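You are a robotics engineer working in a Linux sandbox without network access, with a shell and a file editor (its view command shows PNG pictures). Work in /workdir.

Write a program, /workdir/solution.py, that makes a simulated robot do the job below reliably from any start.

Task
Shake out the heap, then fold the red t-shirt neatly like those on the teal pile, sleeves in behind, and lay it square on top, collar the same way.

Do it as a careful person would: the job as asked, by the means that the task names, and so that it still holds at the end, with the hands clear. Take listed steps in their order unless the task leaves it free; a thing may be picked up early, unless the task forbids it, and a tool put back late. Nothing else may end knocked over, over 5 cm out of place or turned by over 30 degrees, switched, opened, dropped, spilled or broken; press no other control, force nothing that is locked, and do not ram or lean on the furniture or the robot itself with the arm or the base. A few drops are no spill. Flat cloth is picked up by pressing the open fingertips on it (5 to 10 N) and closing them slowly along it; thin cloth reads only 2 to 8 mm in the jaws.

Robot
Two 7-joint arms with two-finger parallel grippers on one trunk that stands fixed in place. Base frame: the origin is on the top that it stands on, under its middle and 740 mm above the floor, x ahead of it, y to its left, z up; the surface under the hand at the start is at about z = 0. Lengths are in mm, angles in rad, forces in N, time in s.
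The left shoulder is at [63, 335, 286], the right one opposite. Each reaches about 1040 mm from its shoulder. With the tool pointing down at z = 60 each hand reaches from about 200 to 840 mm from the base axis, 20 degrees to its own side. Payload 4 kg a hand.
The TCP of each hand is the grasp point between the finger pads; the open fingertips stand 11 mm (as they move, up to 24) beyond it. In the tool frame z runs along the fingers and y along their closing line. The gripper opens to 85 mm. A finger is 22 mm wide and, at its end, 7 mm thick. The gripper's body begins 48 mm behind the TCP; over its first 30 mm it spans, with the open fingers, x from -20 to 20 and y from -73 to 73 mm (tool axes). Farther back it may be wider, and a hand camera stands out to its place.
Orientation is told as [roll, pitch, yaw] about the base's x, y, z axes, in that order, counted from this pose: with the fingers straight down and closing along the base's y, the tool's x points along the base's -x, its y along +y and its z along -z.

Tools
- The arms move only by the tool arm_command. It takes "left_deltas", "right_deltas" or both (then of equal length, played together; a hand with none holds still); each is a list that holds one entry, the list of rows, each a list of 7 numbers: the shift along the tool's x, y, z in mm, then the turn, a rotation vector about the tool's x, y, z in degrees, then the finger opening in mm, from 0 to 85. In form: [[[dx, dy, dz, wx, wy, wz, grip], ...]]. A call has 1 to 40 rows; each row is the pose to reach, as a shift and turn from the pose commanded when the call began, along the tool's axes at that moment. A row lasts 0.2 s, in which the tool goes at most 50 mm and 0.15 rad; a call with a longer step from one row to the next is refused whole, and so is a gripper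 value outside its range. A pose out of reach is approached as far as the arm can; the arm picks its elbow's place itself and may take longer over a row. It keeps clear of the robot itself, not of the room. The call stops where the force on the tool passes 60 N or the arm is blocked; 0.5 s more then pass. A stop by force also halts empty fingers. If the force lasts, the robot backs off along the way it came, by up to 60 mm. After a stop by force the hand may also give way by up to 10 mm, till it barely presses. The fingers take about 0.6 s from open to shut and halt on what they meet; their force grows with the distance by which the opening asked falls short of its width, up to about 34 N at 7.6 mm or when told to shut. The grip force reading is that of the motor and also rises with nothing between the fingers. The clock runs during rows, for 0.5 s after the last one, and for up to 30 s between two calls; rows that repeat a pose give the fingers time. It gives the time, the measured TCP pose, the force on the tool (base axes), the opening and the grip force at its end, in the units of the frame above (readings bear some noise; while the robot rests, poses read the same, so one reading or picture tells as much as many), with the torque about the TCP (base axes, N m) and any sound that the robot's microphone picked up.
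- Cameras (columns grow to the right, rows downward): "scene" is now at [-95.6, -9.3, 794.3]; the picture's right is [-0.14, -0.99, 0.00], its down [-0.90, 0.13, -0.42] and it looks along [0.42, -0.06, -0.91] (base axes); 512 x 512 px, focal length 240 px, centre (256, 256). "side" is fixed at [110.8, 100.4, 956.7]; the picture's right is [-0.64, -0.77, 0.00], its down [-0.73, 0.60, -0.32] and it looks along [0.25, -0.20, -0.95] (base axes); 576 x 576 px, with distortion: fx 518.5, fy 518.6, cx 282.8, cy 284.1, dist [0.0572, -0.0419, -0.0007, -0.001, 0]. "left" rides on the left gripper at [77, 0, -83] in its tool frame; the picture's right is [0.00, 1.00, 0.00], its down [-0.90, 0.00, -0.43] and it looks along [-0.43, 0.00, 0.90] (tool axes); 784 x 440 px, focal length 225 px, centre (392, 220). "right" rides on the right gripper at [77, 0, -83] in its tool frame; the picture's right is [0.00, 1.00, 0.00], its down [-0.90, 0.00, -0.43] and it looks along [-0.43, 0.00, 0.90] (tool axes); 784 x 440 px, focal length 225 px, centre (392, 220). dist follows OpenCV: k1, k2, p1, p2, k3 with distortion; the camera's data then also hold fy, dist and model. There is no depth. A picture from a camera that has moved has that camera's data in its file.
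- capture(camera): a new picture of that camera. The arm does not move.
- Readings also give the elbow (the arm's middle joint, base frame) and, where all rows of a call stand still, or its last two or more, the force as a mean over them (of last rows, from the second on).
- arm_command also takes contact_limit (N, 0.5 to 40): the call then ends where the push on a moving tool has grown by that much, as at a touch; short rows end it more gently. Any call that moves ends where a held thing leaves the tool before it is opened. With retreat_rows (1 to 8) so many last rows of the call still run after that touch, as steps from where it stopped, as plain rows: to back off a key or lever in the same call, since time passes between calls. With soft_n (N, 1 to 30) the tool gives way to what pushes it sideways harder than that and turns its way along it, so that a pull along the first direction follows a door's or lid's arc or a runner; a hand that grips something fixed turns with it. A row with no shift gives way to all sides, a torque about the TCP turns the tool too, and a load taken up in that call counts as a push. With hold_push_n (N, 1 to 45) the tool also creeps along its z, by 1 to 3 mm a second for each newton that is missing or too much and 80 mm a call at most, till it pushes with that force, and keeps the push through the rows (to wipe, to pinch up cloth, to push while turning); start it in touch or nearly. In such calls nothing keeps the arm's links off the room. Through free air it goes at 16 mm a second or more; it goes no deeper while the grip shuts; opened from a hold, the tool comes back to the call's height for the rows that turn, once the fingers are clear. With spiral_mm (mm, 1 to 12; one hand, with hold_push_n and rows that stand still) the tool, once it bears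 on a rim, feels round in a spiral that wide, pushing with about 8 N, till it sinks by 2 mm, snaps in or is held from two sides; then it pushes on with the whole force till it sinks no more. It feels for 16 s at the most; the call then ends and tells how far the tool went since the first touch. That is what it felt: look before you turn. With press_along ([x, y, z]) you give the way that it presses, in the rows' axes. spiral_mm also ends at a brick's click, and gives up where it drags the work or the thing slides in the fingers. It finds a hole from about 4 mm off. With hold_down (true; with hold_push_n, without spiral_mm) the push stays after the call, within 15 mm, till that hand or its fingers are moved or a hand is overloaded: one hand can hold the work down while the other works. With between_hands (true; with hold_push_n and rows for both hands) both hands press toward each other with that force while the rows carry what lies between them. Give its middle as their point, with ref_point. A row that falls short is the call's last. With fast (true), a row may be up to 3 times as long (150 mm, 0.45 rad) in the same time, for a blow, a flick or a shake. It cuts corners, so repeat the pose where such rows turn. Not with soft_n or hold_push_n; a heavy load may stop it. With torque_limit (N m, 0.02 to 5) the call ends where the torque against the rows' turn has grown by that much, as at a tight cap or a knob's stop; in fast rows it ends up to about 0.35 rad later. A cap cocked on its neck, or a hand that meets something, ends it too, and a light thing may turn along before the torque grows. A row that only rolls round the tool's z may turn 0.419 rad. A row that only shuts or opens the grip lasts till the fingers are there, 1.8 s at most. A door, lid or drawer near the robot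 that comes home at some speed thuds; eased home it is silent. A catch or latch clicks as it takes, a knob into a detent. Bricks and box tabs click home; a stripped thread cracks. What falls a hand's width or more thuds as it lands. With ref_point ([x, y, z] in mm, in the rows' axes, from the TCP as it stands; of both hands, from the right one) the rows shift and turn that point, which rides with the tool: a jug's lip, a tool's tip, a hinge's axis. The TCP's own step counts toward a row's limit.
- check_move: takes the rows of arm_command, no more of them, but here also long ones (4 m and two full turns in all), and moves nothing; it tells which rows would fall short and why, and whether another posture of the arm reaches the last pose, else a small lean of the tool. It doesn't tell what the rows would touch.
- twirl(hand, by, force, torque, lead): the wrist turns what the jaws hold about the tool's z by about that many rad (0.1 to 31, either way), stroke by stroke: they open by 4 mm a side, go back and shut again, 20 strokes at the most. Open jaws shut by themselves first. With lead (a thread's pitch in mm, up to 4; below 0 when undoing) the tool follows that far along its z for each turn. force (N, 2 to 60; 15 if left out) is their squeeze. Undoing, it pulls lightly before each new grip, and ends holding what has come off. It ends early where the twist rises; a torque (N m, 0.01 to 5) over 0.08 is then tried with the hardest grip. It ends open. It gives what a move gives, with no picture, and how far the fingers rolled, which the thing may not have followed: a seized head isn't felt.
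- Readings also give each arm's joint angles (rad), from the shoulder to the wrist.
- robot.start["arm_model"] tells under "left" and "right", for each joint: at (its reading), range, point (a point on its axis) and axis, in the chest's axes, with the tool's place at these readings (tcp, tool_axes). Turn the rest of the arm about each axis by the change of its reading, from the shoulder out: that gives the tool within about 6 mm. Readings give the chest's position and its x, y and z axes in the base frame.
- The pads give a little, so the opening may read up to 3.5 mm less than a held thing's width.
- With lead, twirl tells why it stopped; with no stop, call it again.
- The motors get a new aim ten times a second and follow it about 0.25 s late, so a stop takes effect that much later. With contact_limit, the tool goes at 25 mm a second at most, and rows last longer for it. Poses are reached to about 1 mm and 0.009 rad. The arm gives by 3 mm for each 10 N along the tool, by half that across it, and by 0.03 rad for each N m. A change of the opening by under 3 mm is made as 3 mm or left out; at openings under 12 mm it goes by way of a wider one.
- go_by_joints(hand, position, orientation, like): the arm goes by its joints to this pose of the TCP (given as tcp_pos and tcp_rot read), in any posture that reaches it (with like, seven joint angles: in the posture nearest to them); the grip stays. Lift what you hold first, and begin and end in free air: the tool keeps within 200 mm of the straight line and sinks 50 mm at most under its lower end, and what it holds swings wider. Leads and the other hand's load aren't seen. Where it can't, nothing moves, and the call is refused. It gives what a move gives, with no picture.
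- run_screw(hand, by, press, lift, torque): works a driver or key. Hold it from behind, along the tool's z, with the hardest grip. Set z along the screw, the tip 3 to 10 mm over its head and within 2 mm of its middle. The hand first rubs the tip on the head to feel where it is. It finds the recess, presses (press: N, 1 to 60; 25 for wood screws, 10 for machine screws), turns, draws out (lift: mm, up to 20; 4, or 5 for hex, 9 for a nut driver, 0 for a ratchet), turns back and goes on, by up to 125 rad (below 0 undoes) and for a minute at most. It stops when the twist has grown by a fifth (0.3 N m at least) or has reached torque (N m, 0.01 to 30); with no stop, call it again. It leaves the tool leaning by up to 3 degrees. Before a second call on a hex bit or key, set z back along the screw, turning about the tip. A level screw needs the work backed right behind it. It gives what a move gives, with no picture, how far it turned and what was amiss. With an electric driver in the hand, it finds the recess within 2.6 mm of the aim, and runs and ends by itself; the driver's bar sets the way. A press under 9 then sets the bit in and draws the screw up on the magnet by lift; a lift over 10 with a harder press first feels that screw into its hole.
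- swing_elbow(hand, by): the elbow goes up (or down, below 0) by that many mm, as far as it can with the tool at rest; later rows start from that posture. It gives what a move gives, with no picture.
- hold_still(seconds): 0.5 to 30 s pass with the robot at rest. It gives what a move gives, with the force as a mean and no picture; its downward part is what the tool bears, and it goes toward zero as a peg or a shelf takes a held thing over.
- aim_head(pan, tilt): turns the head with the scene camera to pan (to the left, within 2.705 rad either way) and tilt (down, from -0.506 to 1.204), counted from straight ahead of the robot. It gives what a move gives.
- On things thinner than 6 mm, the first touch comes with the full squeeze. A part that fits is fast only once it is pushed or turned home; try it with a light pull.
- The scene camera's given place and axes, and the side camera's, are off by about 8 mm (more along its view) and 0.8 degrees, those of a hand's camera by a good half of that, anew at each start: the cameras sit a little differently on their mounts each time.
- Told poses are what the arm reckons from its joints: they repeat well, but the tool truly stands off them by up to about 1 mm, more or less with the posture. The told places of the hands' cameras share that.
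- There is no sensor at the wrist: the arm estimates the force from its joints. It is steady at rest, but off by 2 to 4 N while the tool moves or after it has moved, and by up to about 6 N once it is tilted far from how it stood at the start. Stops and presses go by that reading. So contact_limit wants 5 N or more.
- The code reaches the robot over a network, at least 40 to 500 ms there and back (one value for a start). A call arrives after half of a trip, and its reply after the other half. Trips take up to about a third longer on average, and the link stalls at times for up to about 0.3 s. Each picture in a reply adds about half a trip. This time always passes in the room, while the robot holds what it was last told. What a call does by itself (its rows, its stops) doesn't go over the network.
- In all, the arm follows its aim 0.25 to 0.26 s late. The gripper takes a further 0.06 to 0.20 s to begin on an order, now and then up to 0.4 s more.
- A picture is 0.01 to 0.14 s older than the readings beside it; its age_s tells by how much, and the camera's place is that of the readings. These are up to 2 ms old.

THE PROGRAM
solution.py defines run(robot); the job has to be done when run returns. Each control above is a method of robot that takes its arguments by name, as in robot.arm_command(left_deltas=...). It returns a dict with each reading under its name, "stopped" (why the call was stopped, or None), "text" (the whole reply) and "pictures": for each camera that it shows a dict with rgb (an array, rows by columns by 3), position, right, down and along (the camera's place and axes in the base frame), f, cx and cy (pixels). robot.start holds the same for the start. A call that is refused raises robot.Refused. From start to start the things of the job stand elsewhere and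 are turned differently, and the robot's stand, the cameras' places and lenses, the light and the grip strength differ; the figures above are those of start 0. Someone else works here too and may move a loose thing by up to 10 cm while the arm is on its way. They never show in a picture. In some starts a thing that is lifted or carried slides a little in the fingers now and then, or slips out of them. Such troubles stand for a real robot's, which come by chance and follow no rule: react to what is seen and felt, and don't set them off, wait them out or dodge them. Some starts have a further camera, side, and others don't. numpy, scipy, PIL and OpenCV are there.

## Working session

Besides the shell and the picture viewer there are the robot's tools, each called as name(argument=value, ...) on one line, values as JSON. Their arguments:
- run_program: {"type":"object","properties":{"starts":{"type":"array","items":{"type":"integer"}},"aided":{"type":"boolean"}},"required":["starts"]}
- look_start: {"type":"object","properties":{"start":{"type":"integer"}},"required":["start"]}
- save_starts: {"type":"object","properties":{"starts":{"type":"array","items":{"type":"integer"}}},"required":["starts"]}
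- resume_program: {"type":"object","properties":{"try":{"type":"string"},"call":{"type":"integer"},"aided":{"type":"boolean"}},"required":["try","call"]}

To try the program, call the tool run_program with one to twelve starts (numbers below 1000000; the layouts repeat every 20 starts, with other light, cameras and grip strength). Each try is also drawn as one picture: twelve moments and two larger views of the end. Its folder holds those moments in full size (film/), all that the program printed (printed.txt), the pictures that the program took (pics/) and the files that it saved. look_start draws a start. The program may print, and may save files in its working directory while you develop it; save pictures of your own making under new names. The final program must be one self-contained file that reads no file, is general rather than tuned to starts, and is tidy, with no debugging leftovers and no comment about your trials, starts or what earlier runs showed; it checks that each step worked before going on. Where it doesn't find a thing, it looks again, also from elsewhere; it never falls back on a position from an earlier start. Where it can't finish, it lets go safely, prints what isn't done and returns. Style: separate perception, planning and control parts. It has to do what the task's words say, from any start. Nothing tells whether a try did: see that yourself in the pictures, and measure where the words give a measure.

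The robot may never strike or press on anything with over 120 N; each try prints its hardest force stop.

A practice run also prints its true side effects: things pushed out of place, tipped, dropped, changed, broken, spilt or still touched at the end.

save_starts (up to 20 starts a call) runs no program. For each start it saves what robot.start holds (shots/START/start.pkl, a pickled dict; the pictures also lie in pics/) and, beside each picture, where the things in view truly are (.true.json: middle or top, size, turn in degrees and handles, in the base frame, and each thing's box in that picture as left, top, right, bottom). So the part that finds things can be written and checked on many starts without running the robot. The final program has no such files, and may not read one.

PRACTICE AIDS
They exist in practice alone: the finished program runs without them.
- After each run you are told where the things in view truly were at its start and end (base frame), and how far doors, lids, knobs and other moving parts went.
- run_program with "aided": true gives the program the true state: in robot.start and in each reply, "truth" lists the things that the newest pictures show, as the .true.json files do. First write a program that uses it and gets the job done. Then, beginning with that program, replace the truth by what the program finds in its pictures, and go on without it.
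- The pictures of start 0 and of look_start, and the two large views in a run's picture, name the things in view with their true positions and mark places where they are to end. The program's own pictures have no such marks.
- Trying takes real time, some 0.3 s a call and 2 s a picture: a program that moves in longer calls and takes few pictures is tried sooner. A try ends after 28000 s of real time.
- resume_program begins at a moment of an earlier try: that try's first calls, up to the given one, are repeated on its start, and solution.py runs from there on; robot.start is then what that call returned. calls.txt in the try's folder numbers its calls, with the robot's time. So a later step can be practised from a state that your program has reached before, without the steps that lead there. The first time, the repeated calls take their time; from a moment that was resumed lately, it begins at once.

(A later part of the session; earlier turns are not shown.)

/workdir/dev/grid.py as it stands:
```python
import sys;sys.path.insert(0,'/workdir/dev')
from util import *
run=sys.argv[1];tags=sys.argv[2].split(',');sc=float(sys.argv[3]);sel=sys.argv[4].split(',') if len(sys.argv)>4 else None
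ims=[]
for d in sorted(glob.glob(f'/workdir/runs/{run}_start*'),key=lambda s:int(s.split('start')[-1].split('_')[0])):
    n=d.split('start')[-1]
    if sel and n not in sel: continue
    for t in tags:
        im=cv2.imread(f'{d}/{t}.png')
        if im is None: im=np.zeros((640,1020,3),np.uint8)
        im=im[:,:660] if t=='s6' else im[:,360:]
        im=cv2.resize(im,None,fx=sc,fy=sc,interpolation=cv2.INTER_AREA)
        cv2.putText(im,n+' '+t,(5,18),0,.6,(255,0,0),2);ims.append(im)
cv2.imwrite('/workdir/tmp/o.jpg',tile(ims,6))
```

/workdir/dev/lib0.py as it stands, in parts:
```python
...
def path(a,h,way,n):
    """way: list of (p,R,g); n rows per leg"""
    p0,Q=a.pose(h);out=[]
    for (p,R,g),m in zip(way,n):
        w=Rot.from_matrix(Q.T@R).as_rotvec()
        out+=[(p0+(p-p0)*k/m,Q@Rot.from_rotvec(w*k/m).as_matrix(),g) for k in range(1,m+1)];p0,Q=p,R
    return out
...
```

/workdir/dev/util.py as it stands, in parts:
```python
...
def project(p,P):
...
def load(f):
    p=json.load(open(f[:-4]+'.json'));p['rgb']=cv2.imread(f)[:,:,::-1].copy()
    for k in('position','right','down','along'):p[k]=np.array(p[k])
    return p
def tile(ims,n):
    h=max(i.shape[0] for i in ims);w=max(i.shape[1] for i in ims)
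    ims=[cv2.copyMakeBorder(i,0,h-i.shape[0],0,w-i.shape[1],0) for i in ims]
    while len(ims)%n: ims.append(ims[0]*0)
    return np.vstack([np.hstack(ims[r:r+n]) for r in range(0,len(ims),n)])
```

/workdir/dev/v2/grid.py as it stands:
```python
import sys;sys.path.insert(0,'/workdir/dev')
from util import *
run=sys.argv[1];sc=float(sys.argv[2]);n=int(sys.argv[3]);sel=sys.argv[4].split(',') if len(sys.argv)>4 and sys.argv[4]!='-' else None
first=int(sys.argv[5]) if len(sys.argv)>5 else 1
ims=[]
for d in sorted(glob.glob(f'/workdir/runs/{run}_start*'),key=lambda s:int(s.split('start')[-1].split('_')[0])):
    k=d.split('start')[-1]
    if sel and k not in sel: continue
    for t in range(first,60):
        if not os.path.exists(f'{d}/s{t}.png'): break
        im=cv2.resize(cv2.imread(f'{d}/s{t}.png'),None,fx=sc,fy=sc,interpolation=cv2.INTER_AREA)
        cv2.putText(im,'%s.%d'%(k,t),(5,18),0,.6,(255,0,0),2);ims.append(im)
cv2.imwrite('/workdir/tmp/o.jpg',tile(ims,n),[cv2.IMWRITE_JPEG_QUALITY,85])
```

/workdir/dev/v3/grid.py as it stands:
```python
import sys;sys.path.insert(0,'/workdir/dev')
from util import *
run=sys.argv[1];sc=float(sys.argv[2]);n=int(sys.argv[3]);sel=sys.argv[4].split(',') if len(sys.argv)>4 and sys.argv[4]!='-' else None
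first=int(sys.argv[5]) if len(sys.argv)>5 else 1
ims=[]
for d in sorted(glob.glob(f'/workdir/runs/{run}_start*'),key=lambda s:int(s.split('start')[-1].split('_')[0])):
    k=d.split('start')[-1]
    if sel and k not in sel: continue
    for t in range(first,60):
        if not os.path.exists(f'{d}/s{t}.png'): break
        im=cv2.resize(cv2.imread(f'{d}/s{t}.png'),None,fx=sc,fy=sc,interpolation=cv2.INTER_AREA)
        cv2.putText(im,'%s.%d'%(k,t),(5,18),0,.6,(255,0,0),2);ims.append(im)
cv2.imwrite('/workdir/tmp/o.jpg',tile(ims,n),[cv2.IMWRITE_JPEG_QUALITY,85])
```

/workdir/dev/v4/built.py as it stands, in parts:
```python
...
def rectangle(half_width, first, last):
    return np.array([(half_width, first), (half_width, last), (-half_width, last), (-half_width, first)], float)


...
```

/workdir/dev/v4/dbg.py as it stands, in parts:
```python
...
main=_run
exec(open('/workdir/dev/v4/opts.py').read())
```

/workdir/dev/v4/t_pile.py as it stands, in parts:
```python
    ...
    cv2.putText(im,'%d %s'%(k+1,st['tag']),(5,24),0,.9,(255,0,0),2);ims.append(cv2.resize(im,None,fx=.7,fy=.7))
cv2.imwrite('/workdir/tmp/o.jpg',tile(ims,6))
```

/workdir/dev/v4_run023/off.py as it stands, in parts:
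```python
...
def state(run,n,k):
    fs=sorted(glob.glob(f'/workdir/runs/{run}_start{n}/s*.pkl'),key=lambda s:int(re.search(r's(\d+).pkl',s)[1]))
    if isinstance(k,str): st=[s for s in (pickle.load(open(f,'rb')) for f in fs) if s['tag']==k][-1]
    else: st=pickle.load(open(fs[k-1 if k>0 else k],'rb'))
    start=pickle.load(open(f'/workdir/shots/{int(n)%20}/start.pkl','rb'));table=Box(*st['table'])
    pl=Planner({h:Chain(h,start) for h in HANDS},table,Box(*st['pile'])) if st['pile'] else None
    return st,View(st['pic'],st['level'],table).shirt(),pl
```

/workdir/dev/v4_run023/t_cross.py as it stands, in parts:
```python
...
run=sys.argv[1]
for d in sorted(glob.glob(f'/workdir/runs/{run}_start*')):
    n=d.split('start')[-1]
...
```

```bash
cd /workdir/runs; for d in 032_*; do echo $d; grep -hE '^(GESTURE|CHECK|TROUBLE|MISAL|CRASH)' $d/log.txt | sed -E 's/ grips.*to / to /; s/ bot \[.*//' | awk '/^GESTURE (draw|stretch|turn|spread|corners|hem)/{printf "%s ",$2;next}{print}' | cut -c1-170 ; done
```

```text
032_start21
draw stretch spread turn CHECK as_flat 11111 L 436 w 368 315 316 over 83 em [  4.8 153.5] sq -0.04
spread CHECK as_flat 11111 L 425 w 329 319 320 over 33 em [  1.3 151.2] sq -0.02
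GESTURE first side #81 rl cost 17 motion 8 to [396.  -6.] 15
CHECK as_half 1111 L 437 w 305 261 262 over 82 em None sq 0.00
GESTURE second side #94 rl cost 1 motion 1 to [381.  34.] 15
CHECK as_strip 1111 L 438 w 180 185 183 over 6 em None sq 0.00
GESTURE cross fold #107 lr cost 26 motion 26 to [487.  97.] -166
CHECK as_bundle 11110 L 200 w 184 183 184 over 2 em [ -4.4 141.5] sq 0.00
CHECK as_strip 0011 L 200 w 184 182 183 over 2 em [ 4.6 60.8] sq 0.00
TROUBLE a fold did not come out neat
draw draw stretch spread turn CHECK as_flat 11110 L 431 w 373 307 310 over 63 em [-17.1 146.4] sq 0.00
spread CHECK as_flat 01111 L 409 w 329 314 318 over 23 em [ -4.9 140.1] sq 0.02
hem CHECK as_flat 11111 L 431 w 374 321 323 over 35 em [ -7.9 157.3] sq -0.02
GESTURE first side #226 lr cost 23 motion 14 to [370. 110.] -45
CHECK as_half 1111 L 434 w 295 246 246 over 84 em None sq 0.00
GESTURE second side #239 lr cost 2 motion 2 to [409. 151.] -46
CHECK as_strip 1111 L 433 w 190 189 184 over 5 em None sq 0.00
GESTURE cross fold #252 lr cost 21 motion 21 to [504.  82.] 134
CHECK as_bundle 11111 L 221 w 185 191 191 over 2 em [-19.4 151.8] sq 0.00
GESTURE stack #270 rl cost 25 motion 24 to [ 295. -351.] 161
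CHECK as_bundle 11011 L 224 w 194 178 178 over 13 em [ -9.3 155.9] sq 0.00
TROUBLE the shirt did not stay neat and square
032_start22
draw stretch draw stretch draw stretch corners spread CHECK as_flat 01111 L 412 w 352 303 299 over 56 em [ -2.1 142.9] sq -0.05
hem CHECK as_flat 01111 L 394 w 374 304 302 over 56 em [ -5.7 147.5] sq -0.05
spread CHECK as_flat 11111 L 415 w 309 303 302 over 19 em [  2.9 147.1] sq -0.03
GESTURE first side #165 lr cost 40 motion 23 to [367.  48.] 30
CHECK as_half 1111 L 422 w 310 247 248 over 76 em None sq 0.00
TROUBLE the hands cannot reach the shirt
draw stretch corners corners spread turn CHECK as_flat 01111 L 392 w 392 308 300 over 80 em [ -9.6 148.5] sq -0.01
corners hem CHECK as_flat 11111 L 413 w 386 309 313 over 64 em [-10.3 154.1] sq 0.01
GESTURE first side #303 lr cost 31 motion 15 to [367.  48.] 30
CHECK as_half 1111 L 420 w 307 258 261 over 79 em None sq -0.00
TROUBLE the hands cannot reach the shirt
032_start25
draw stretch spread spread hem CHECK as_flat 11111 L 424 w 379 322 318 over 57 em [ -0.2 162.7] sq -0.01
GESTURE first side #81 lr cost 23 motion 14 to [420.  66.] -180
CHECK as_half 1111 L 438 w 301 251 254 over 87 em None sq 0.00
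GESTURE second side #94 lr cost 1 motion 1 to [415.  17.] 178
CHECK as_strip 1111 L 437 w 190 193 191 over 8 em None sq 0.00
GESTURE cross fold #107 rl cost 11 motion 11 to [299.  -0.] -2
CHECK as_strip 0011 L 208 w 193 188 190 over 4 em [ 8.8 58.6] sq 0.00
TROUBLE a fold did not come out neat
draw draw stretch hem CHECK as_flat 11111 L 414 w 379 323 324 over 64 em [ -4.8 166. ] sq 0.06
GESTURE first side #181 lr cost 19 motion 13 to [476. -86.] -165
CHECK as_half 1111 L 427 w 302 253 245 over 87 em None sq 0.00
GESTURE second side #194 rl cost 0 motion 0 to [449. -40.] -166
CHECK as_strip 1111 L 428 w 182 182 177 over 10 em None sq 0.00
GESTURE cross fold #207 rl cost 35 motion 35 to [333. -43.] 15
CHECK as_bundle 11111 L 223 w 177 183 183 over 3 em [  5.6 154.1] sq 0.00
GESTURE stack #224 rl cost 14 motion 12 to [341. 421.] -18
CHECK as_bundle 11111 L 229 w 182 186 185 over 8 em [ 14.  156.1] sq 0.00
MISALIGN 270 teal 270 off [-11.4   2.5] 0.10 [184.2 228.6] [177.4 218.8] [343.0, 420.0, 31.0] 72.0
TROUBLE the shirt did not stay neat and square
032_start26
draw stretch turn CHECK as_flat 01111 L 396 w 405 316 316 over 85 em [ -0.  156.2] sq -0.00
spread CHECK as_flat 11111 L 413 w 341 304 306 over 67 em [  4.7 143.8] sq 0.00
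GESTURE first side #66 lr cost 20 motion 13 to [420.  66.] -180
CHECK as_half 1111 L 442 w 310 253 254 over 89 em None sq 0.00
GESTURE second side #79 lr cost 1 motion 1 to [427.  30.] -179
CHECK as_strip 1111 L 442 w 198 195 192 over 5 em None sq 0.00
GESTURE cross fold #92 rl cost 8 motion 8 to [310.   7.] 0
CHECK as_bundle 11111 L 221 w 197 194 195 over 6 em [-13.4 155.9] sq 0.00
GESTURE stack #108 rl cost 16 motion 16 to [332. 443.] -3
CHECK as_bundle 11111 L 218 w 195 185 185 over 8 em [ -4.3 156.1] sq 0.00
MISALIGN 248 teal 248 off [ -7.6 -10.1] -0.03 [190.8 218.2] [177.4 219.3] [341.0, 447.0, 31.0] 86.0
TROUBLE the shirt did not stay neat and square
draw stretch draw stretch corners turn CHECK as_flat 00111 L 408 w 383 289 284 over 64 em [ -0.1 137.5] sq 0.00
spread CHECK as_flat 11111 L 431 w 359 312 311 over 53 em [ 11.1 147. ] sq 0.01
GESTURE first side #229 rl cost 22 motion 14 to [420. -66.] -180
CHECK as_half 1111 L 423 w 301 246 246 over 76 em None sq 0.00
GESTURE second side #242 rl cost 1 motion 1 to [433. -31.] -180
CHECK as_strip 1111 L 421 w 197 194 190 over 7 em None sq 0.00
GESTURE cross fold #255 rl cost 7 motion 7 to [323. -10.] 0
CHECK as_bundle 01111 L 215 w 196 198 197 over 3 em [ 21.5 140.5] sq 0.00
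CHECK as_strip 0011 L 208 w 196 198 196 over 9 em [-20.9  77. ] sq 0.00
TROUBLE a fold did not come out neat
032_start28
draw stretch draw stretch turn turn CHECK as_flat 01111 L 410 w 391 327 326 over 46 em [ -0.3 163.5] sq -0.03
spread CHECK as_flat 11111 L 436 w 322 325 326 over 33 em [ -5.6 157.1] sq 0.03
GESTURE first side #116 lr cost 32 motion 14 to [350. 130.] -45
CHECK as_half 1111 L 443 w 308 254 255 over 84 em None sq 0.00
GESTURE second side #130 lr cost 2 motion 2 to [382. 154.] -44
CHECK as_strip 1111 L 442 w 193 191 188 over 7 em None sq 0.00
GESTURE cross fold #143 lr cost 17 motion 17 to [484.  89.] 135
CHECK as_bundle 11111 L 214 w 193 192 192 over 5 em [-15.1 160.3] sq 0.00
GESTURE stack #161 lr cost 69 motion 38 to [ 463. -322.] -116
CHECK as_bundle 11111 L 222 w 196 187 187 over 13 em [ -9.1 165.3] sq 0.00
MISALIGN 179 teal 179 off [1.5 2.7] 0.04 [189.7 221.7] [181.3 222.9] [463.0, -319.0, 31.0] -26.0
TROUBLE the shirt did not stay neat and square
draw draw stretch spread TROUBLE the fingers hold no cloth
spread hem CHECK as_flat 11111 L 432 w 357 319 323 over 51 em [-12.4 162.6] sq 0.03
GESTURE first side #267 lr cost 37 motion 32 to [380.  46.] 0
CHECK as_half 1111 L 440 w 311 247 245 over 81 em None sq 0.00
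GESTURE second side #280 lr cost 2 motion 2 to [378.  -2.] -2
CHECK as_strip 1111 L 439 w 185 182 174 over 13 em None sq -0.00
GESTURE cross fold #293 lr cost 38 motion 38 to [508. -29.] 179
CHECK as_bundle 11111 L 211 w 180 183 183 over 8 em [ -0.1 134.1] sq 0.00
GESTURE stack #309 rl cost 60 motion 24 to [ 467. -324.] -116
CHECK as_bundle 11111 L 224 w 188 179 179 over 8 em [ 11.5 144.4] sq 0.00
MISALIGN 24 teal 4 off [-6.  11.6] 0.10 [184.  224.5] [185.  222.9] [465.0, -320.0, 31.0] -25.0
TROUBLE the shirt did not stay neat and square
032_start29
draw stretch turn CHECK as_flat 01111 L 381 w 402 306 306 over 81 em [ -1.3 150.2] sq 0.05
spread CHECK as_flat 01111 L 407 w 303 307 308 over 35 em [  0.8 143.8] sq 0.02
hem CHECK as_flat 01111 L 400 w 364 313 309 over 47 em [ -0.5 157.6] sq -0.01
spread CHECK as_flat 01111 L 408 w 309 307 305 over 25 em [  3.6 145. ] sq -0.01
hem CHECK as_flat 01111 L 410 w 349 308 306 over 39 em [  2.1 156.2] sq -0.02
spread CHECK as_flat 01111 L 406 w 311 306 302 over 30 em [  0.7 146.2] sq 0.00
draw stretch TROUBLE the shirt does not lie flat
draw stretch draw stretch draw stretch draw stretch draw stretch TROUBLE the shirt does not lie flat
032_start31
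draw stretch spread corners TROUBLE row 4 steps farther than a row can; nothing moved
CHECK as_flat 11111 L 428 w 332 303 302 over 88 em [ -2.6 161. ] sq -0.04
GESTURE first side #69 lr cost 39 motion 12 to [404. -46.] -15
CHECK as_half 1111 L 431 w 294 242 240 over 94 em None sq 0.00
GESTURE second side #83 lr cost 1 motion 1 to [409.   7.] -14
CHECK as_strip 1111 L 428 w 186 184 179 over 5 em None sq 0.00
GESTURE cross fold #96 lr cost 21 motion 21 to [520.  -6.] 165
CHECK as_bundle 11111 L 217 w 192 194 194 over 2 em [-12.1 157.1] sq 0.00
GESTURE stack #112 rl cost 55 motion 18 to [ 439. -305.] -122
CHECK as_bundle 11111 L 219 w 188 183 184 over 2 em [ -7.2 158.4] sq 0.00
MISALIGN 246 teal 246 off [-2.9  4.4] 0.08 [187.3 218.7] [175.6 215.5] [440.0, -305.0, 31.0] -33.0
TROUBLE the shirt did not stay neat and square
draw draw draw stretch draw stretch spread turn CHECK as_flat 11111 L 432 w 367 311 311 over 81 em [ -3.8 156.1] sq -0.01
spread CHECK as_flat 11111 L 423 w 319 306 305 over 38 em [  0.6 149.6] sq -0.02
GESTURE first side #264 lr cost 20 motion 14 to [380.  46.] 0
CHECK as_half 1111 L 430 w 309 246 247 over 79 em None sq 0.00
GESTURE second side #277 lr cost 1 motion 1 to [373.  -3.] 0
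CHECK as_strip 1111 L 433 w 180 176 168 over 5 em None sq -0.00
GESTURE cross fold #290 lr cost 7 motion 7 to [494. -27.] -180
CHECK as_bundle 11111 L 217 w 182 178 178 over 5 em [  6.6 153.1] sq 0.00
GESTURE stack #306 rl cost 46 motion 14 to [ 438. -305.] -122
CHECK as_bundle 11111 L 218 w 182 173 173 over 3 em [ 13.9 152.9] sq 0.00
MISALIGN 265 teal 265 off [-5.1 -2.3] -0.03 [180.1 218.5] [175.5 215.7] [446.0, -310.0, 31.0] -33.0
TROUBLE the shirt did not stay neat and square
032_start32
draw stretch turn CHECK as_flat 11111 L 434 w 399 313 313 over 86 em [ -3.5 155.3] sq 0.02
spread CHECK as_flat 01111 L 409 w 301 306 306 over 12 em [ -0.6 142.5] sq 0.02
hem CHECK as_flat 11111 L 421 w 369 315 314 over 50 em [  3.1 156.4] sq -0.01
GESTURE first side #81 lr cost 20 motion 15 to [496. -86.] -165
CHECK as_half 1111 L 425 w 282 242 242 over 76 em None sq 0.00
GESTURE second side #94 rl cost 0 motion 0 to [480. -41.] -166
CHECK as_strip 1111 L 424 w 174 180 182 over 4 em None sq 0.00
GESTURE cross fold #107 rl cost 19 motion 19 to [365. -47.] 16
CHECK as_bundle 11110 L 195 w 181 179 179 over 3 em [ 10.3 130.3] sq 0.00
CHECK as_strip 0011 L 183 w 180 183 181 over 13 em [-10.1  66.9] sq 0.00
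TROUBLE a fold did not come out neat
draw draw stretch spread turn CHECK as_flat 11111 L 422 w 405 303 303 over 74 em [ -4.5 145.3] sq -0.01
spread CHECK as_flat 01111 L 412 w 300 310 310 over 23 em [  5.7 142.8] sq -0.04
hem CHECK as_flat 11111 L 425 w 392 318 322 over 51 em [ -0.2 158. ] sq 0.01
GESTURE first side #221 lr cost 21 motion 15 to [496. -86.] -165
CHECK as_half 1111 L 424 w 285 240 241 over 82 em None sq 0.00
GESTURE second side #234 rl cost 0 motion 0 to [485. -40.] -164
CHECK as_strip 1111 L 423 w 182 181 180 over 8 em None sq 0.00
GESTURE cross fold #247 rl cost 23 motion 23 to [371. -53.] 17
CHECK as_bundle 11110 L 204 w 189 183 184 over 3 em [ 15.1 136.2] sq 0.00
CHECK as_strip 0001 L 186 w 186 191 190 over 19 em [-14.7  70. ] sq 0.00
TROUBLE a fold did not come out neat
032_start33
draw stretch turn CHECK as_flat 01111 L 398 w 406 312 314 over 89 em [ -0.8 155.1] sq -0.05
spread hem CHECK as_flat 11111 L 429 w 369 315 314 over 40 em [ -5.2 156.2] sq -0.00
GESTURE first side #83 lr cost 13 motion 9 to [396.   6.] -15
CHECK as_half 1111 L 439 w 312 253 254 over 87 em None sq 0.00
GESTURE second side #96 lr cost 1 motion 1 to [386. -37.] -14
CHECK as_strip 1111 L 442 w 178 183 184 over 5 em None sq 0.00
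GESTURE cross fold #109 lr cost 27 motion 27 to [493. -96.] 166
CHECK as_bundle 11111 L 225 w 186 185 185 over 4 em [ -5.8 159.6] sq 0.00
GESTURE stack #125 rl cost 19 motion 13 to [ 296. -421.] 171
CHECK as_bundle 11111 L 224 w 184 173 173 over 6 em [  3.2 157. ] sq 0.00
MISALIGN 247 teal 247 off [-5.3  4.6] 0.01 [178.9 224.4] [178.8 219.3] [295.0, -421.0, 31.0] -99.0
TROUBLE the shirt did not stay neat and square
draw stretch draw stretch draw stretch draw stretch draw stretch TROUBLE the shirt does not lie flat
032_start34
draw stretch hem CHECK as_flat 11111 L 425 w 382 320 315 over 56 em [ -3.1 161.8] sq 0.01
GESTURE first side #52 lr cost 21 motion 14 to [496. -86.] -165
CHECK as_half 1111 L 436 w 298 252 252 over 88 em None sq 0.00
GESTURE second side #65 rl cost 0 motion 0 to [480. -44.] -165
CHECK as_strip 1111 L 433 w 186 188 187 over 3 em None sq 0.00
GESTURE cross fold #78 rl cost 10 motion 10 to [363. -49.] 14
CHECK as_bundle 11110 L 196 w 190 189 191 over 4 em [ 10.  137.3] sq 0.00
CHECK as_strip 0011 L 191 w 191 188 188 over 6 em [-10.4  61.3] sq 0.00
TROUBLE a fold did not come out neat
draw draw stretch corners hem CHECK as_flat 11111 L 423 w 387 316 315 over 39 em [ -3.5 163.4] sq 0.02
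GESTURE first side #169 rl cost 13 motion 8 to [416.   6.] 165
CHECK as_half 1111 L 437 w 300 255 255 over 89 em None sq 0.00
GESTURE second side #182 rl cost 1 motion 1 to [404. -38.] 164
CHECK as_strip 1111 L 435 w 183 186 183 over 5 em None sq 0.00
GESTURE cross fold #195 rl cost 19 motion 19 to [279. -32.] -15
CHECK as_bundle 11111 L 220 w 186 188 188 over 2 em [ -6.3 153.4] sq 0.00
GESTURE stack #212 rl cost 10 motion 8 to [349. 351.] -26
CHECK as_bundle 11111 L 222 w 181 182 182 over 2 em [ -0.5 159.8] sq 0.00
MISALIGN 319 teal 319 off [-3.  -4.3] 0.00 [181.6 222.1] [176.4 217.8] [348.0, 349.0, 31.0] 64.0
TROUBLE the shirt did not stay neat and square
032_start35
draw stretch spread CHECK as_flat 11111 L 432 w 332 318 315 over 59 em [  4.9 155.8] sq -0.01
GESTURE first side #51 lr cost 23 motion 15 to [420.  66.] -180
CHECK as_half 1111 L 435 w 320 255 256 over 87 em None sq 0.00
GESTURE second side #64 lr cost 2 motion 2 to [425.  19.] -180
CHECK as_strip 1111 L 433 w 186 184 182 over 8 em None sq 0.00
GESTURE cross fold #77 rl cost 11 motion 11 to [310. -11.] 0
CHECK as_bundle 11111 L 219 w 183 183 183 over 3 em [  5.9 157. ] sq 0.00
GESTURE stack #94 rl cost 11 motion 9 to [336. 410.] 8
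CHECK as_bundle 11111 L 214 w 169 173 173 over 4 em [  6.9 153.9] sq 0.00
MISALIGN 307 teal 307 off [-5.2  5.8] 0.02 [170.9 213.7] [174.4 215.4] [331.0, 423.0, 31.0] 97.0
TROUBLE the shirt did not stay neat and square
draw stretch corners turn CHECK as_flat 10111 L 431 w 398 296 291 over 67 em [  4.3 141.5] sq -0.02
spread hem CHECK as_flat 11111 L 420 w 382 316 314 over 47 em [ -5.6 158.4] sq 0.02
GESTURE first side #198 lr cost 20 motion 14 to [496. -86.] -165
CHECK as_half 1100 L 420 w 271 288 302 over 50 em None sq 0.00
TROUBLE a fold did not come out neat
032_start36
draw stretch turn turn CHECK as_flat 01111 L 403 w 366 313 315 over 58 em [ -8.  161.1] sq 0.06
spread CHECK as_flat 11111 L 424 w 309 312 313 over 31 em [  3.4 153.8] sq -0.06
GESTURE first side #85 rl cost 21 motion 13 to [420.  66.] -180
CHECK as_half 1111 L 440 w 320 257 254 over 86 em None sq 0.00
GESTURE second side #98 lr cost 2 motion 2 to [415.  22.] -178
CHECK as_strip 1111 L 437 w 192 188 186 over 9 em None sq 0.00
GESTURE cross fold #111 rl cost 10 motion 10 to [300.  -6.] 0
CHECK as_bundle 11111 L 215 w 181 184 184 over 5 em [ -1.7 149. ] sq 0.00
GESTURE stack #128 rl cost 13 motion 6 to [351. 387.] 17
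TROUBLE the shirt did not stay neat and square
draw stretch draw stretch draw stretch draw stretch draw stretch TROUBLE the shirt does not lie flat
```

```bash
cd /workdir/dev/v4; cat > ends.py <<'E'
import sys;sys.path.insert(0,'/workdir/dev')
from util import *
import re
run=sys.argv[1];tags=tuple(sys.argv[2].split(','));sel=sys.argv[3].split(',') if len(sys.argv)>3 else None
ims=[]
for d in sorted(glob.glob(f'/workdir/runs/{run}_start*'),key=lambda s:int(s.split('start')[-1].split('_')[0])):
    n=d.split('start')[-1]
    if sel and n not in sel: continue
    fs=sorted(glob.glob(d+'/s*.pkl'),key=lambda s:int(re.search(r's(\d+).pkl',s)[1]))
    for k,f in enumerate(fs):
        st=pickle.load(open(f,'rb'));c=st['centre'];a=st['angle'];u=np.array([np.cos(a),np.sin(a)]);v=np.array([-u[1],u[0]])
        if not st['tag'].startswith(tags): continue
        if st['tag']=='stack': c=st['pile'][0][:2]
        I,J=np.meshgrid(np.arange(-160,160,1.),np.arange(-160,160,1.),indexing='ij');P=c+I[...,None]*u+J[...,None]*v
        im=cv2.remap(st['pic']['rgb'],(project(st['pic'],np.dstack([P,np.full(I.shape,st['level'])]))-.5).astype(np.float32),None,cv2.INTER_CUBIC)[:,:,::-1].copy()
        if st['tag']=='stack':
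            w,l=(st['pile'][1]/2).astype(int);cv2.rectangle(im,(160-w,160-l),(160+w,160+l),(255,255,0),1)
        cv2.putText(im,'%s.%d %s z%d'%(n,k+1,st['tag'],st['truth'].get('top_z',0)),(5,18),0,.6,(255,0,0),2);ims.append(im)
cv2.imwrite('/workdir/tmp/o.jpg',tile(ims,6),[cv2.IMWRITE_JPEG_QUALITY,88])
E
rm -f ../../tmp/o.jpg; python3 ends.py 032 cross,stack
```

```text
(no output)
```

View /workdir/tmp/o.jpg

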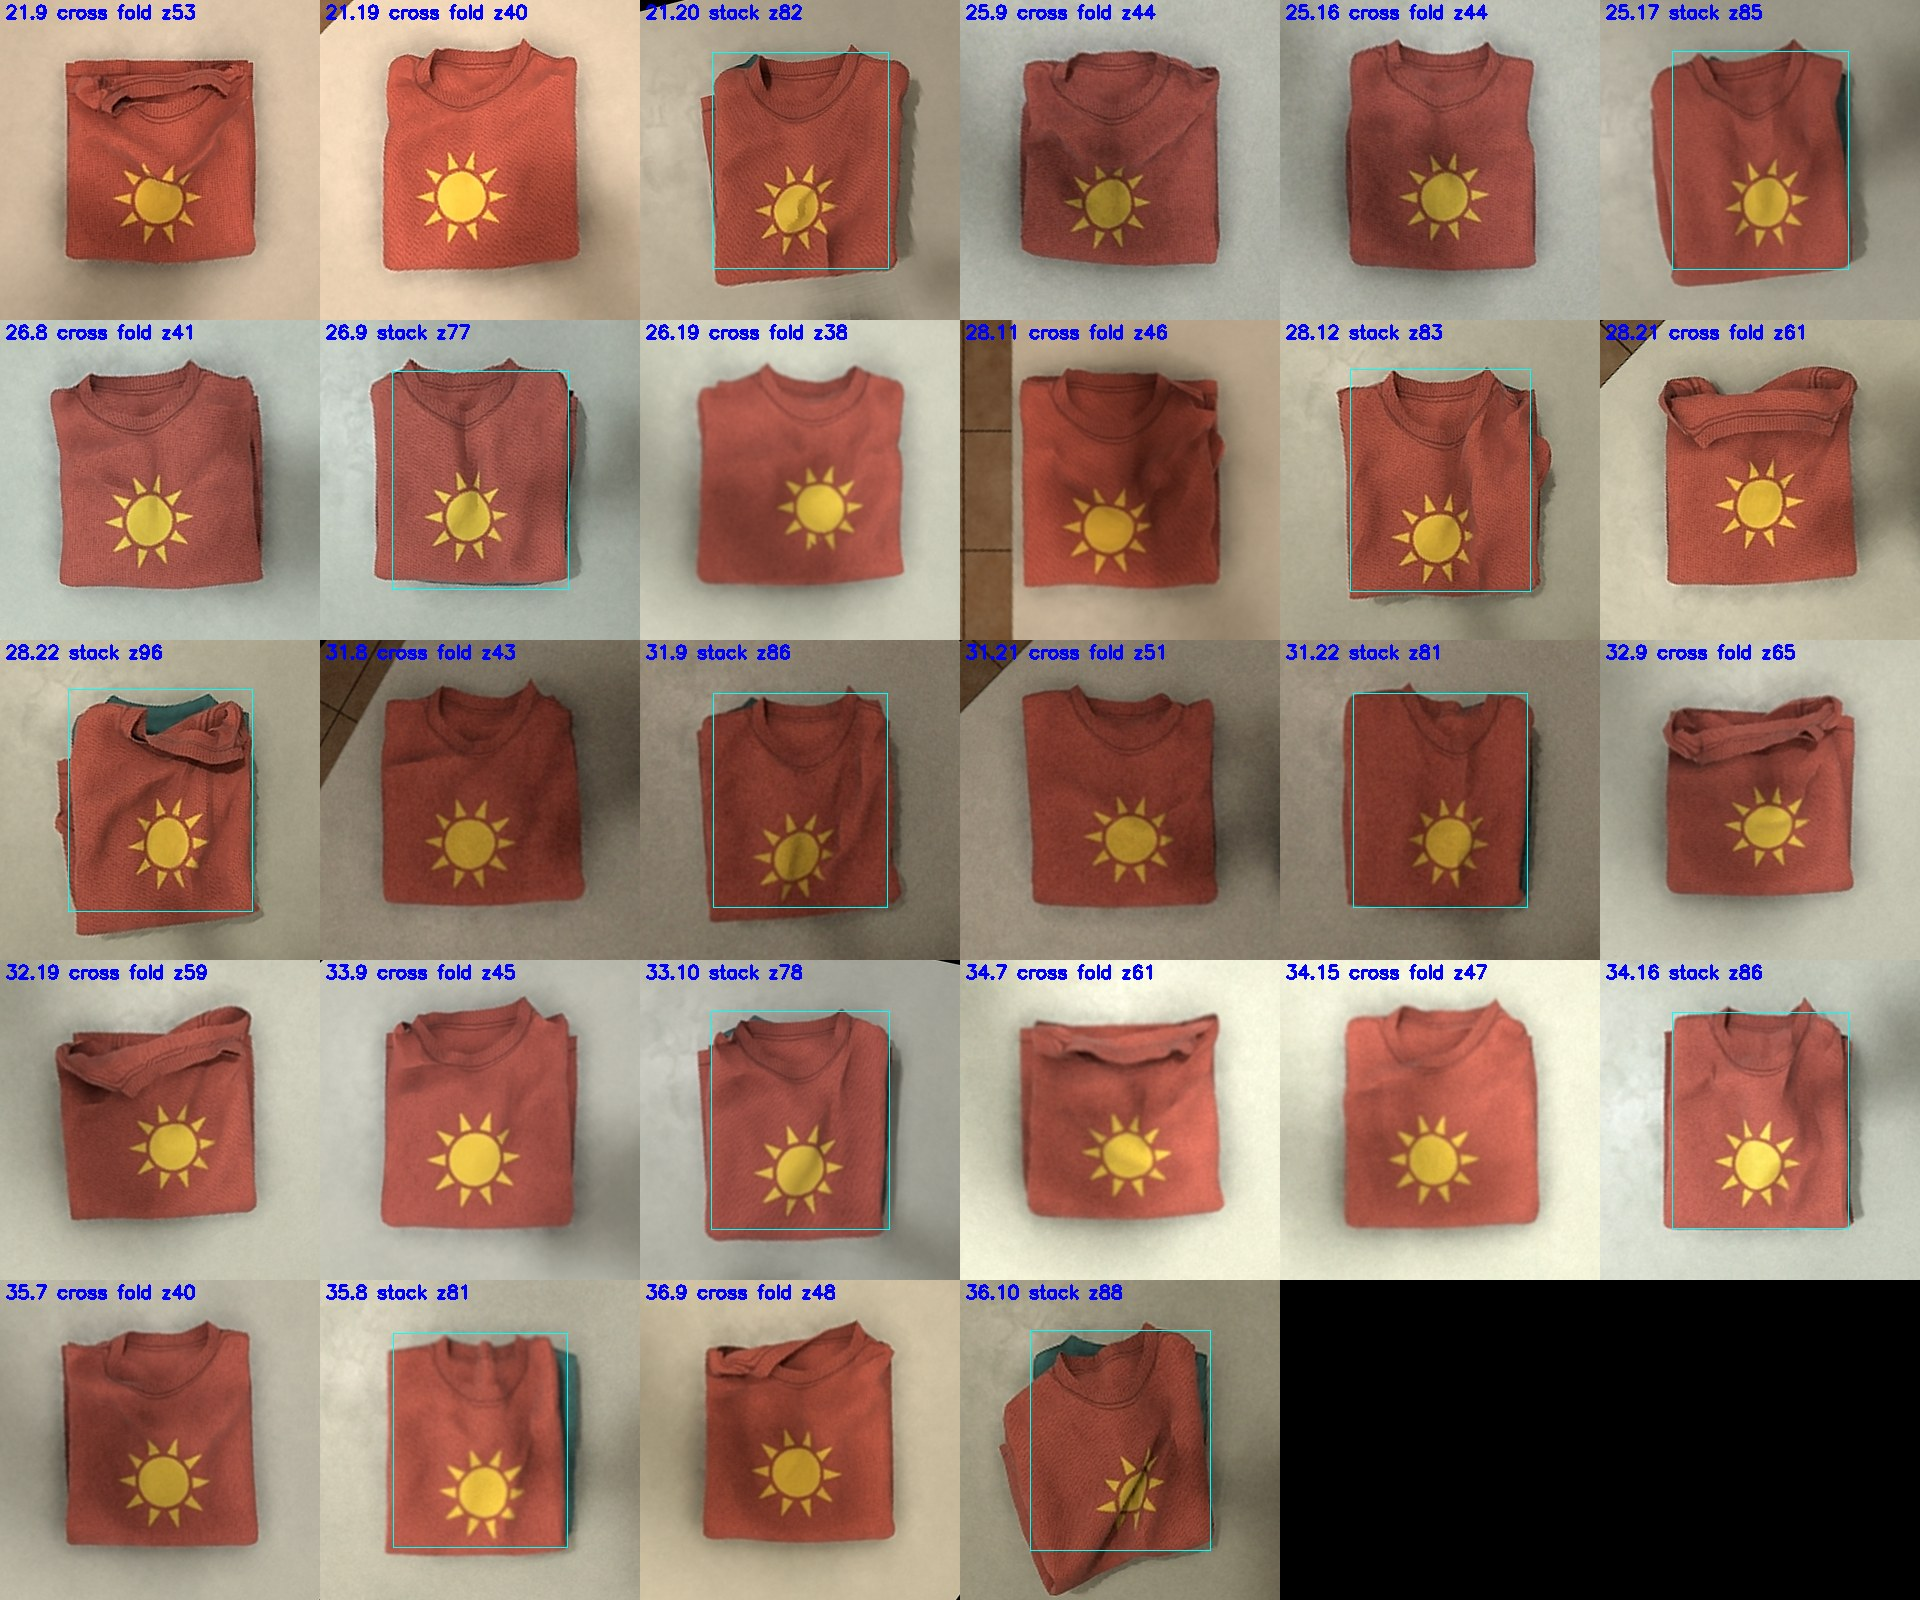

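```bash
cd /workdir/dev/v4; rm -f ../../tmp/o.jpg; python3 ../v3/grid.py 032 0.3 11 29,33,36,22
```

```text
(no output)
```

View /workdir/tmp/o.jpg

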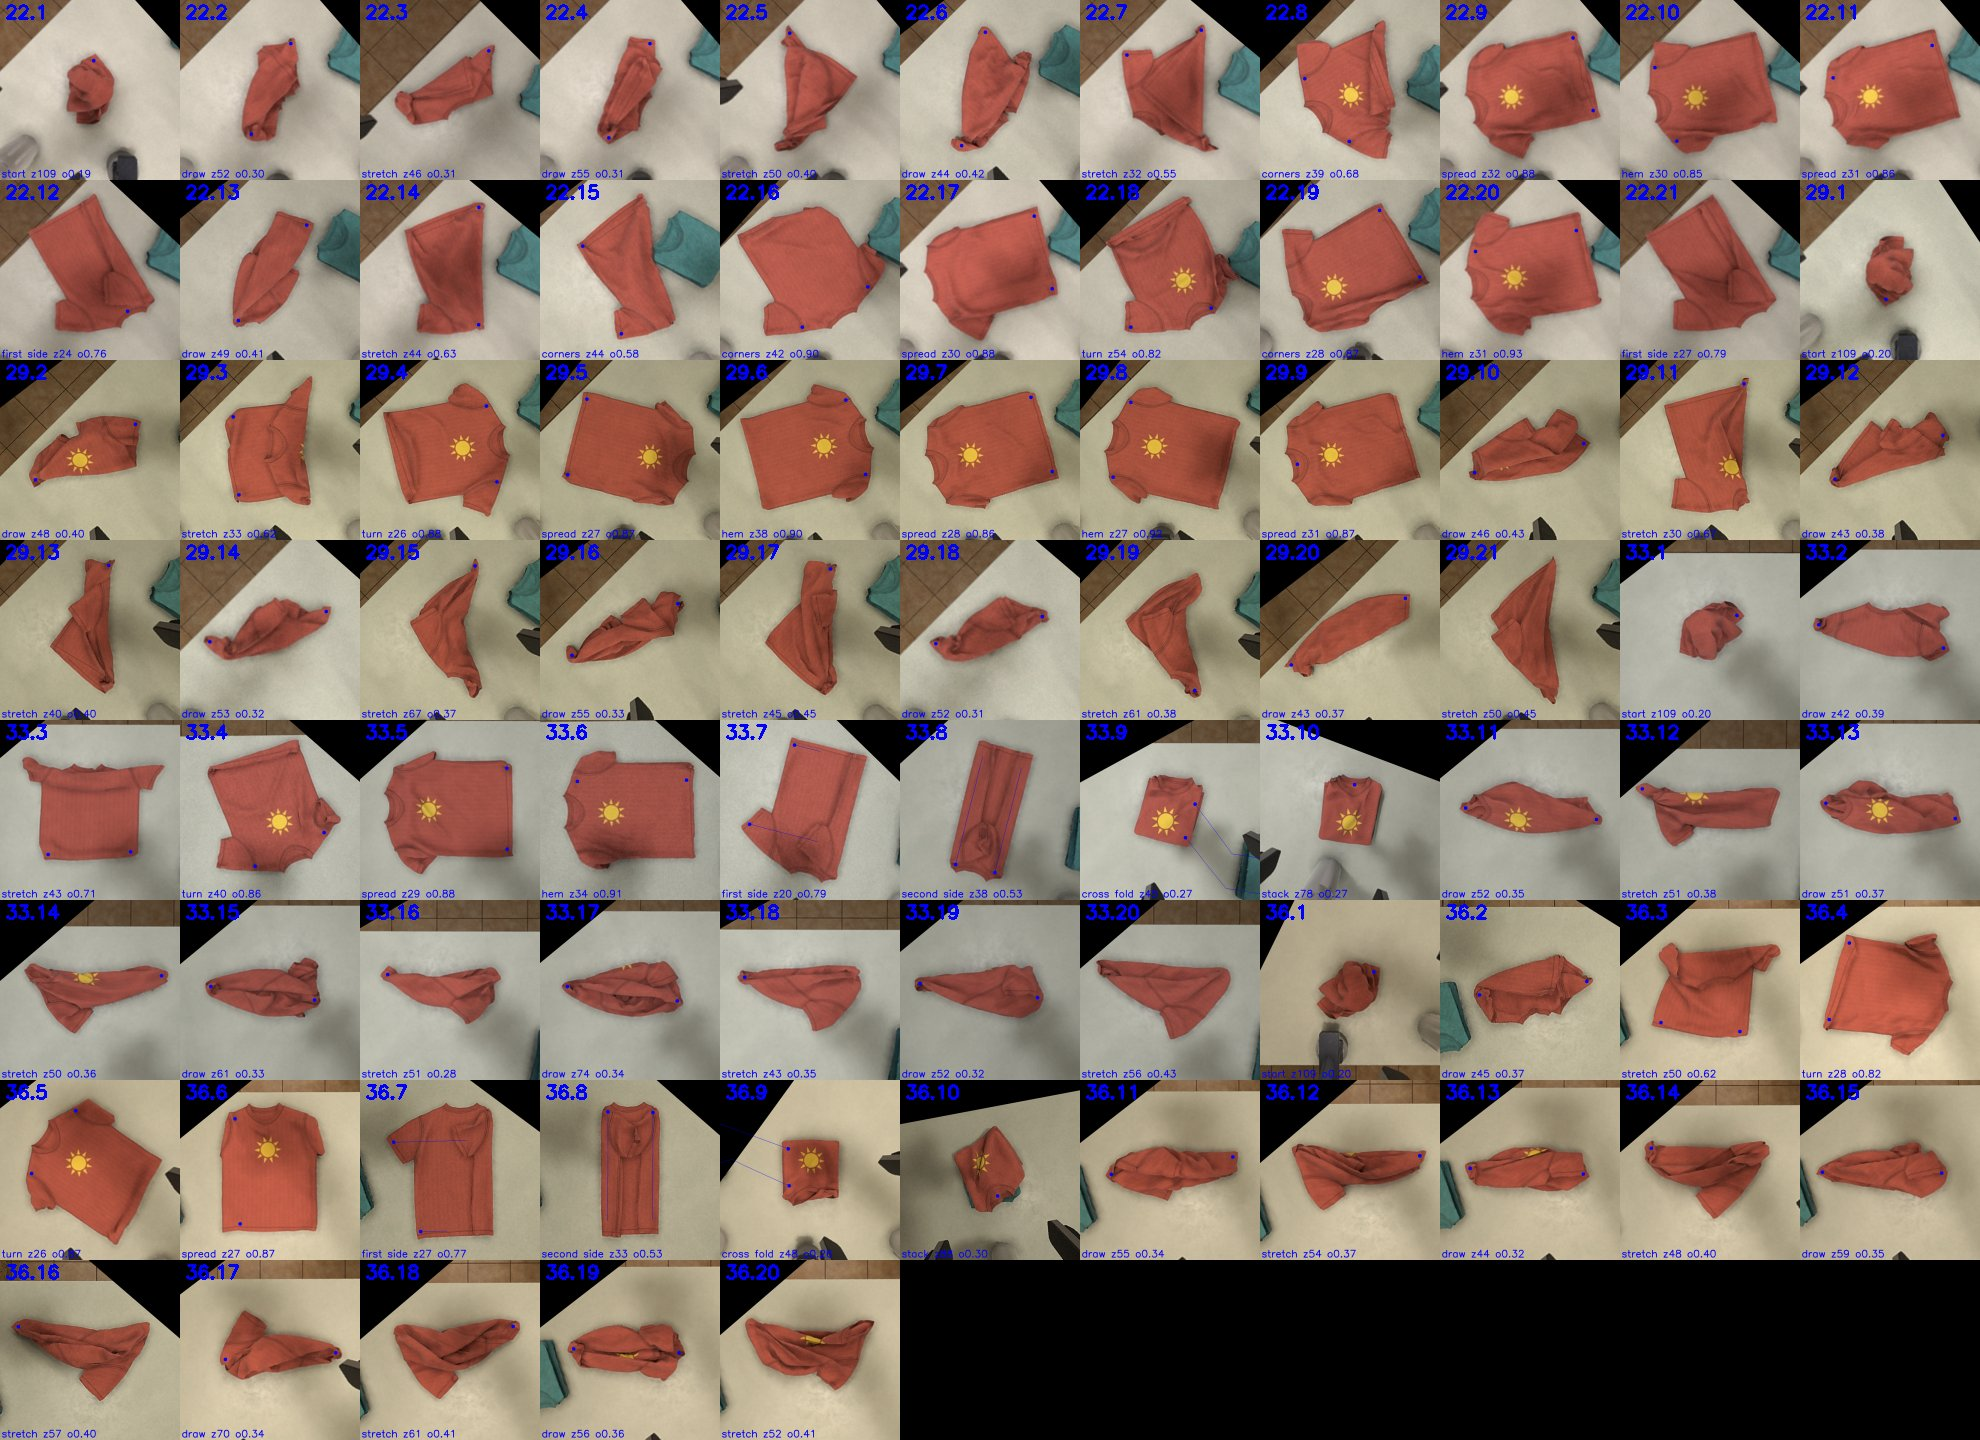

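```bash
cd /workdir/dev; ls -t . v2 v3 2>/dev/null | head -120 | tr '\n' ' '; echo; grep -hn '^def \|^    def ' v3/*.py | cut -c1-110 | sort -u -k2 | head -90; for r in 008 009 010 011 012 013 014 015 016 017 018 019 020 021 022; do echo -n "$r: "; ls -d ../runs/${r}_* | wc -l; done
```

```text
.: v4 v4_run023 v3 v2 grid.py __pycache__ mock0.py lib1.py arm0.py fit0.py show.py lib0.py util.py  v3: __pycache__ gest.py mock.py exp.py control.py piles.py last.py motion.py grid.py see.py  v2: __pycache__ mock.py exp.py see.py control.py motion.py grid.py gest.py 
11:    def __init__(s):
28:    def __init__(s,robot):
10:    def __init__(s,shape,frame):
164:    def __init__(self, hand, path, firmness, pinching):
110:    def __init__(self, hand, start):
61:    def __init__(self, mask):
44:    def __init__(self, picture, height):
17:    def __init__(self, robot):
14:    def aim_head(s,**k): return s.st
22:    def align(s,offset=0):
17:    def arm_command(s,**k):
80:    def begin(s):
154:    def body(self, angles):
34:    def cap(s,cam):
25:    def capture(s,camera):
175:    def choose(self, obstacle=None):
49:    def collar(s,expect=None):
94:    def diag(s):
62:    def do(s,plan,what,opening=35,height=7,step=45,shake=None,release=True,wide=32,peek=None,push=7):
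116:    def flatten(s,A=128,centre=(440,-40),need_up=False):
83:    def follow(self, paths, step=45., **options):
116:    def forward(self, angles):
15:    def go_by_joints(s,hand,position,orientation,like):
43:    def go_by_joints(self, hand, goal, angles):
82:    def heap(s,c):
16:    def hem(s,a):
109:    def lay(s,P,th0,hang,inset,yaws,flips,centre,what):
87:    def letgo(s):
24:    def log(s,t0,what):
36:    def look(s,tag,c=(440,-50),z=380,h=4,hand='right'):
46:    def mark(s,P):
31:    def measured(self, hand):
105:    def pinch(self, spots, opening=35., height=7., push=7):
56:    def plan(s,tracks,hands=None,release=True):
135:    def postures(self, goal, swivels=SWIVELS):
34:    def resync(self, hand):
40:    def see(s,pic,tag,c=(440,-50),h=4):
54:    def send(self, rows, opening=None, what='', **options):
20:    def side(s,sg,d0,d1):
102:    def stay(self, hands, openings, **options):
127:    def step(self, angles, tcp, axes, free=1.):
18:    def top(s,a):
147:    def track(self, angles, path):
87:    def travel(self, goals, postures=None):
30:    def truth(s,r):
6:def MODEL(robot):
43:def across(vector):
84:def arm_balls(hand, stances):
225:def assign_hands(chains, tracks, hands=None):
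31:def azimuth(vector):
4:def carry(grips, goals, turn, trail, hang, yaws, base=0., lead=(0, 0), drag=30., end_lean=.5, end_z=14.):
208:def choose_postures(chains, paths):
73:def collar_candidates(shape):
121:def corner_candidates(shape, inset=18.):
73:def cover(hand, elbow, wrist, tcp, axes):
196:def densify(paths, step=45., with_marks=False):
22:def disc(radius):
37:def even_steps(line, step):
102:def gap(first, second, first_radii=RADII, second_radii=RADII):
27:def heading(angle):
100:def hem_candidates(shape):
257:def hover(spot):
27:def largest(mask):
192:def lean_to_reach(hand, stances):
52:def local(frame, points):
35:def norm(vector):
7:def ori(r=0,p=0,y=0): return Rot.from_euler('xyz',[r,p,y]).as_matrix()@R0
69:def outward(hand, stances):
47:def place(frame, points):
261:def plan_travel(chains, now, goals):
143:def pop():
4:def print(*a):
9:def project(picture, points):
8:def px(P): return np.stack([(LEFT-P[...,1])/CELL,(FAR-P[...,0])/CELL],-1)
8:def rpy(R): return [float(a) for a in Rot.from_matrix(R@R0).as_euler('xyz')]
17:def sample(image, points):
39:def slide(grips, goals, lead, final_lead, yaws, lift=70., end_lean=.1, depth=70., profile=((250, 85), (190,
57:def stance(point, z, yaw, lean=(0, 0)):
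7:def start_no(): return int(os.getcwd().split('start')[-1].split('_')[0])
133:def step_inside(shape, tip, inset):
61:def tool_pose(stances):
33:def tuck(grips, inward, yaws, over=0., end_lean=.6):
24:def turn_over(grips, goals, yaws, end_z, rise=.75, end_lean=0.):
39:def unit(vector):
23:def wrap(angle):
008: 12
009: 12
010: 12
011: 1
012: 1
013: 12
014: 1
015: 1
016: 1
017: 1
018: 1
019: 1
020: 1
021: 1
022: 12
```

```bash
cd /workdir/runs; for d in 032_* 023_*; do grep -A9 'GESTURE cross' $d/log.txt | grep -E 'GESTURE|pinch|perform' | awk -v d=$d '/GESTURE/{printf "\n%s %s %s",d,$4,$5;k=0;next}{k++; if(k==4){sub(/.*clk [0-9.]+/,"");printf "%s",$0}}'; done; echo
```

```text
032_start21 #107 lr  l [186, 91, 32] F[0, -2, 1] w4.3 r [206, -43, 31] F[-1, 0, 2] w4.3
032_start21 #252 lr  l [350, 352, 32] F[0, 0, 2] w3.5 r [248, 244, 30] F[1, 0, 1] w4.3
032_start25 #107 rl  l [597, 64, 30] F[-1, -2, 2] w6.5 r [602, -84, 30] F[0, 2, 2] w3.1
032_start25 #207 rl  l [603, 101, 29] F[-1, -2, 2] w6.5 r [638, -38, 29] F[-1, -1, 3] w6.5
032_start26 #92 rl  l [613, 82, 29] F[1, 0, 0] w7.2 r [611, -74, 29] F[0, 0, 1] w4.5
032_start26 #255 rl  l [613, 69, 29] F[0, -1, 0] w6.0 r [605, -94, 30] F[1, 0, 2] w4.0
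032_start28 #143 lr  l [327, 359, 32] F[0, 1, 2] w3.7 r [221, 249, 32] F[0, 3, 2] w4.3
032_start28 #293 lr  l [208, 50, 32] F[1, 0, 1] w2.8 r [201, -96, 32] F[0, 3, 1] w4.3
032_start31 #96 lr  l [253, 136, 31] F[0, 0, 0] w3.5 r [218, -3, 32] F[-2, -1, -1] w4.1
032_start31 #290 lr  l [196, 45, 31] F[2, 0, 0] w4.1 r [198, -93, 31] F[-1, -2, 1] w3.5
032_start32 #107 rl  l [630, 97, 28] F[1, -4, -1] w3.6 r [663, -35, 31] F[-1, 1, 2] w4.0
032_start32 #247 rl  l [634, 100, 29] F[0, -4, 1] w4.0 r [669, -41, 30] F[0, 1, 2] w2.4
032_start33 #109 lr  l [208, 45, 32] F[2, 0, -1] w3.9 r [182, -87, 31] F[0, 2, 0] w3.6
032_start34 #78 rl  l [635, 97, 29] F[-2, 0, 0] w5.9 r [669, -49, 32] F[-2, -1, 3] w3.2
032_start34 #195 rl  l [586, -39, 30] F[-1, 0, 1] w4.9 r [550, -182, 32] F[-2, 0, 2] w3.5
032_start35 #77 rl  l [611, 61, 29] F[1, 0, 2] w5.0 r [603, -82, 29] F[1, 0, 1] w5.9
032_start36 #111 rl  l [603, 67, 30] F[0, 1, 1] w6.1 r [600, -83, 30] F[0, 0, 0] w6.1
023_start0 #92 rl  l [613, 94, 29] F[-1, -3, 1] w6.0 r [652, -51, 32] F[0, -1, 1] w3.6
023_start1 #81 lr  l [182, 86, 32] F[2, -1, -2] w4.5 r [221, -55, 33] F[1, -1, 1] w3.9
023_start10 #77 rl  l [528, -194, 30] F[-1, 2, 0] w2.9 r [400, -261, 33] F[-2, 0, 0] w3.6
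023_start11 #82 lr  l [168, 56, 33] F[0, -2, 1] w0.0 r [176, -82, 32] F[-1, 0, 0] w4.4
023_start11 #95 lr  l [170, 53, 33] F[0, -1, 2] w2.2 r [192, -74, 32] F[-2, 0, 1] w6.7
023_start13 #78 lr  l [186, 87, 32] F[1, -2, 0] w2.9 r [235, -67, 31] F[-2, 0, 0] w4.8
023_start17 #113 rl  l [677, 116, 30] F[3, 1, 1] w2.3 r [671, -32, 31] F[-2, -1, 1] w2.0
023_start2 #124 lr  l [172, 64, 32] F[0, 1, -1] w0.0 r [174, -76, 32] F[-2, 2, 2] w4.1
023_start2 #137 lr  l [168, 60, 33] F[-1, -1, 0] w2.4 r [181, -77, 31] F[-1, 1, 1] w4.3
023_start3 #78 rl  l [658, 14, 29] F[1, 0, -1] w4.8 r [655, -128, 29] F[1, 0, 2] w3.2
023_start4 #122 rl  l [666, 171, 30] F[1, -1, 2] w3.6 r [664, 22, 31] F[-2, 0, 1] w2.0
023_start7 #78 rl  l [670, 115, 30] F[-1, -1, 1] w4.4 r [662, -30, 32] F[0, -1, 1] w3.2
023_start8 #142 lr  l [201, 97, 33] F[0, -1, 1] w3.6 r [206, -40, 33] F[1, 1, 2] w4.4
```

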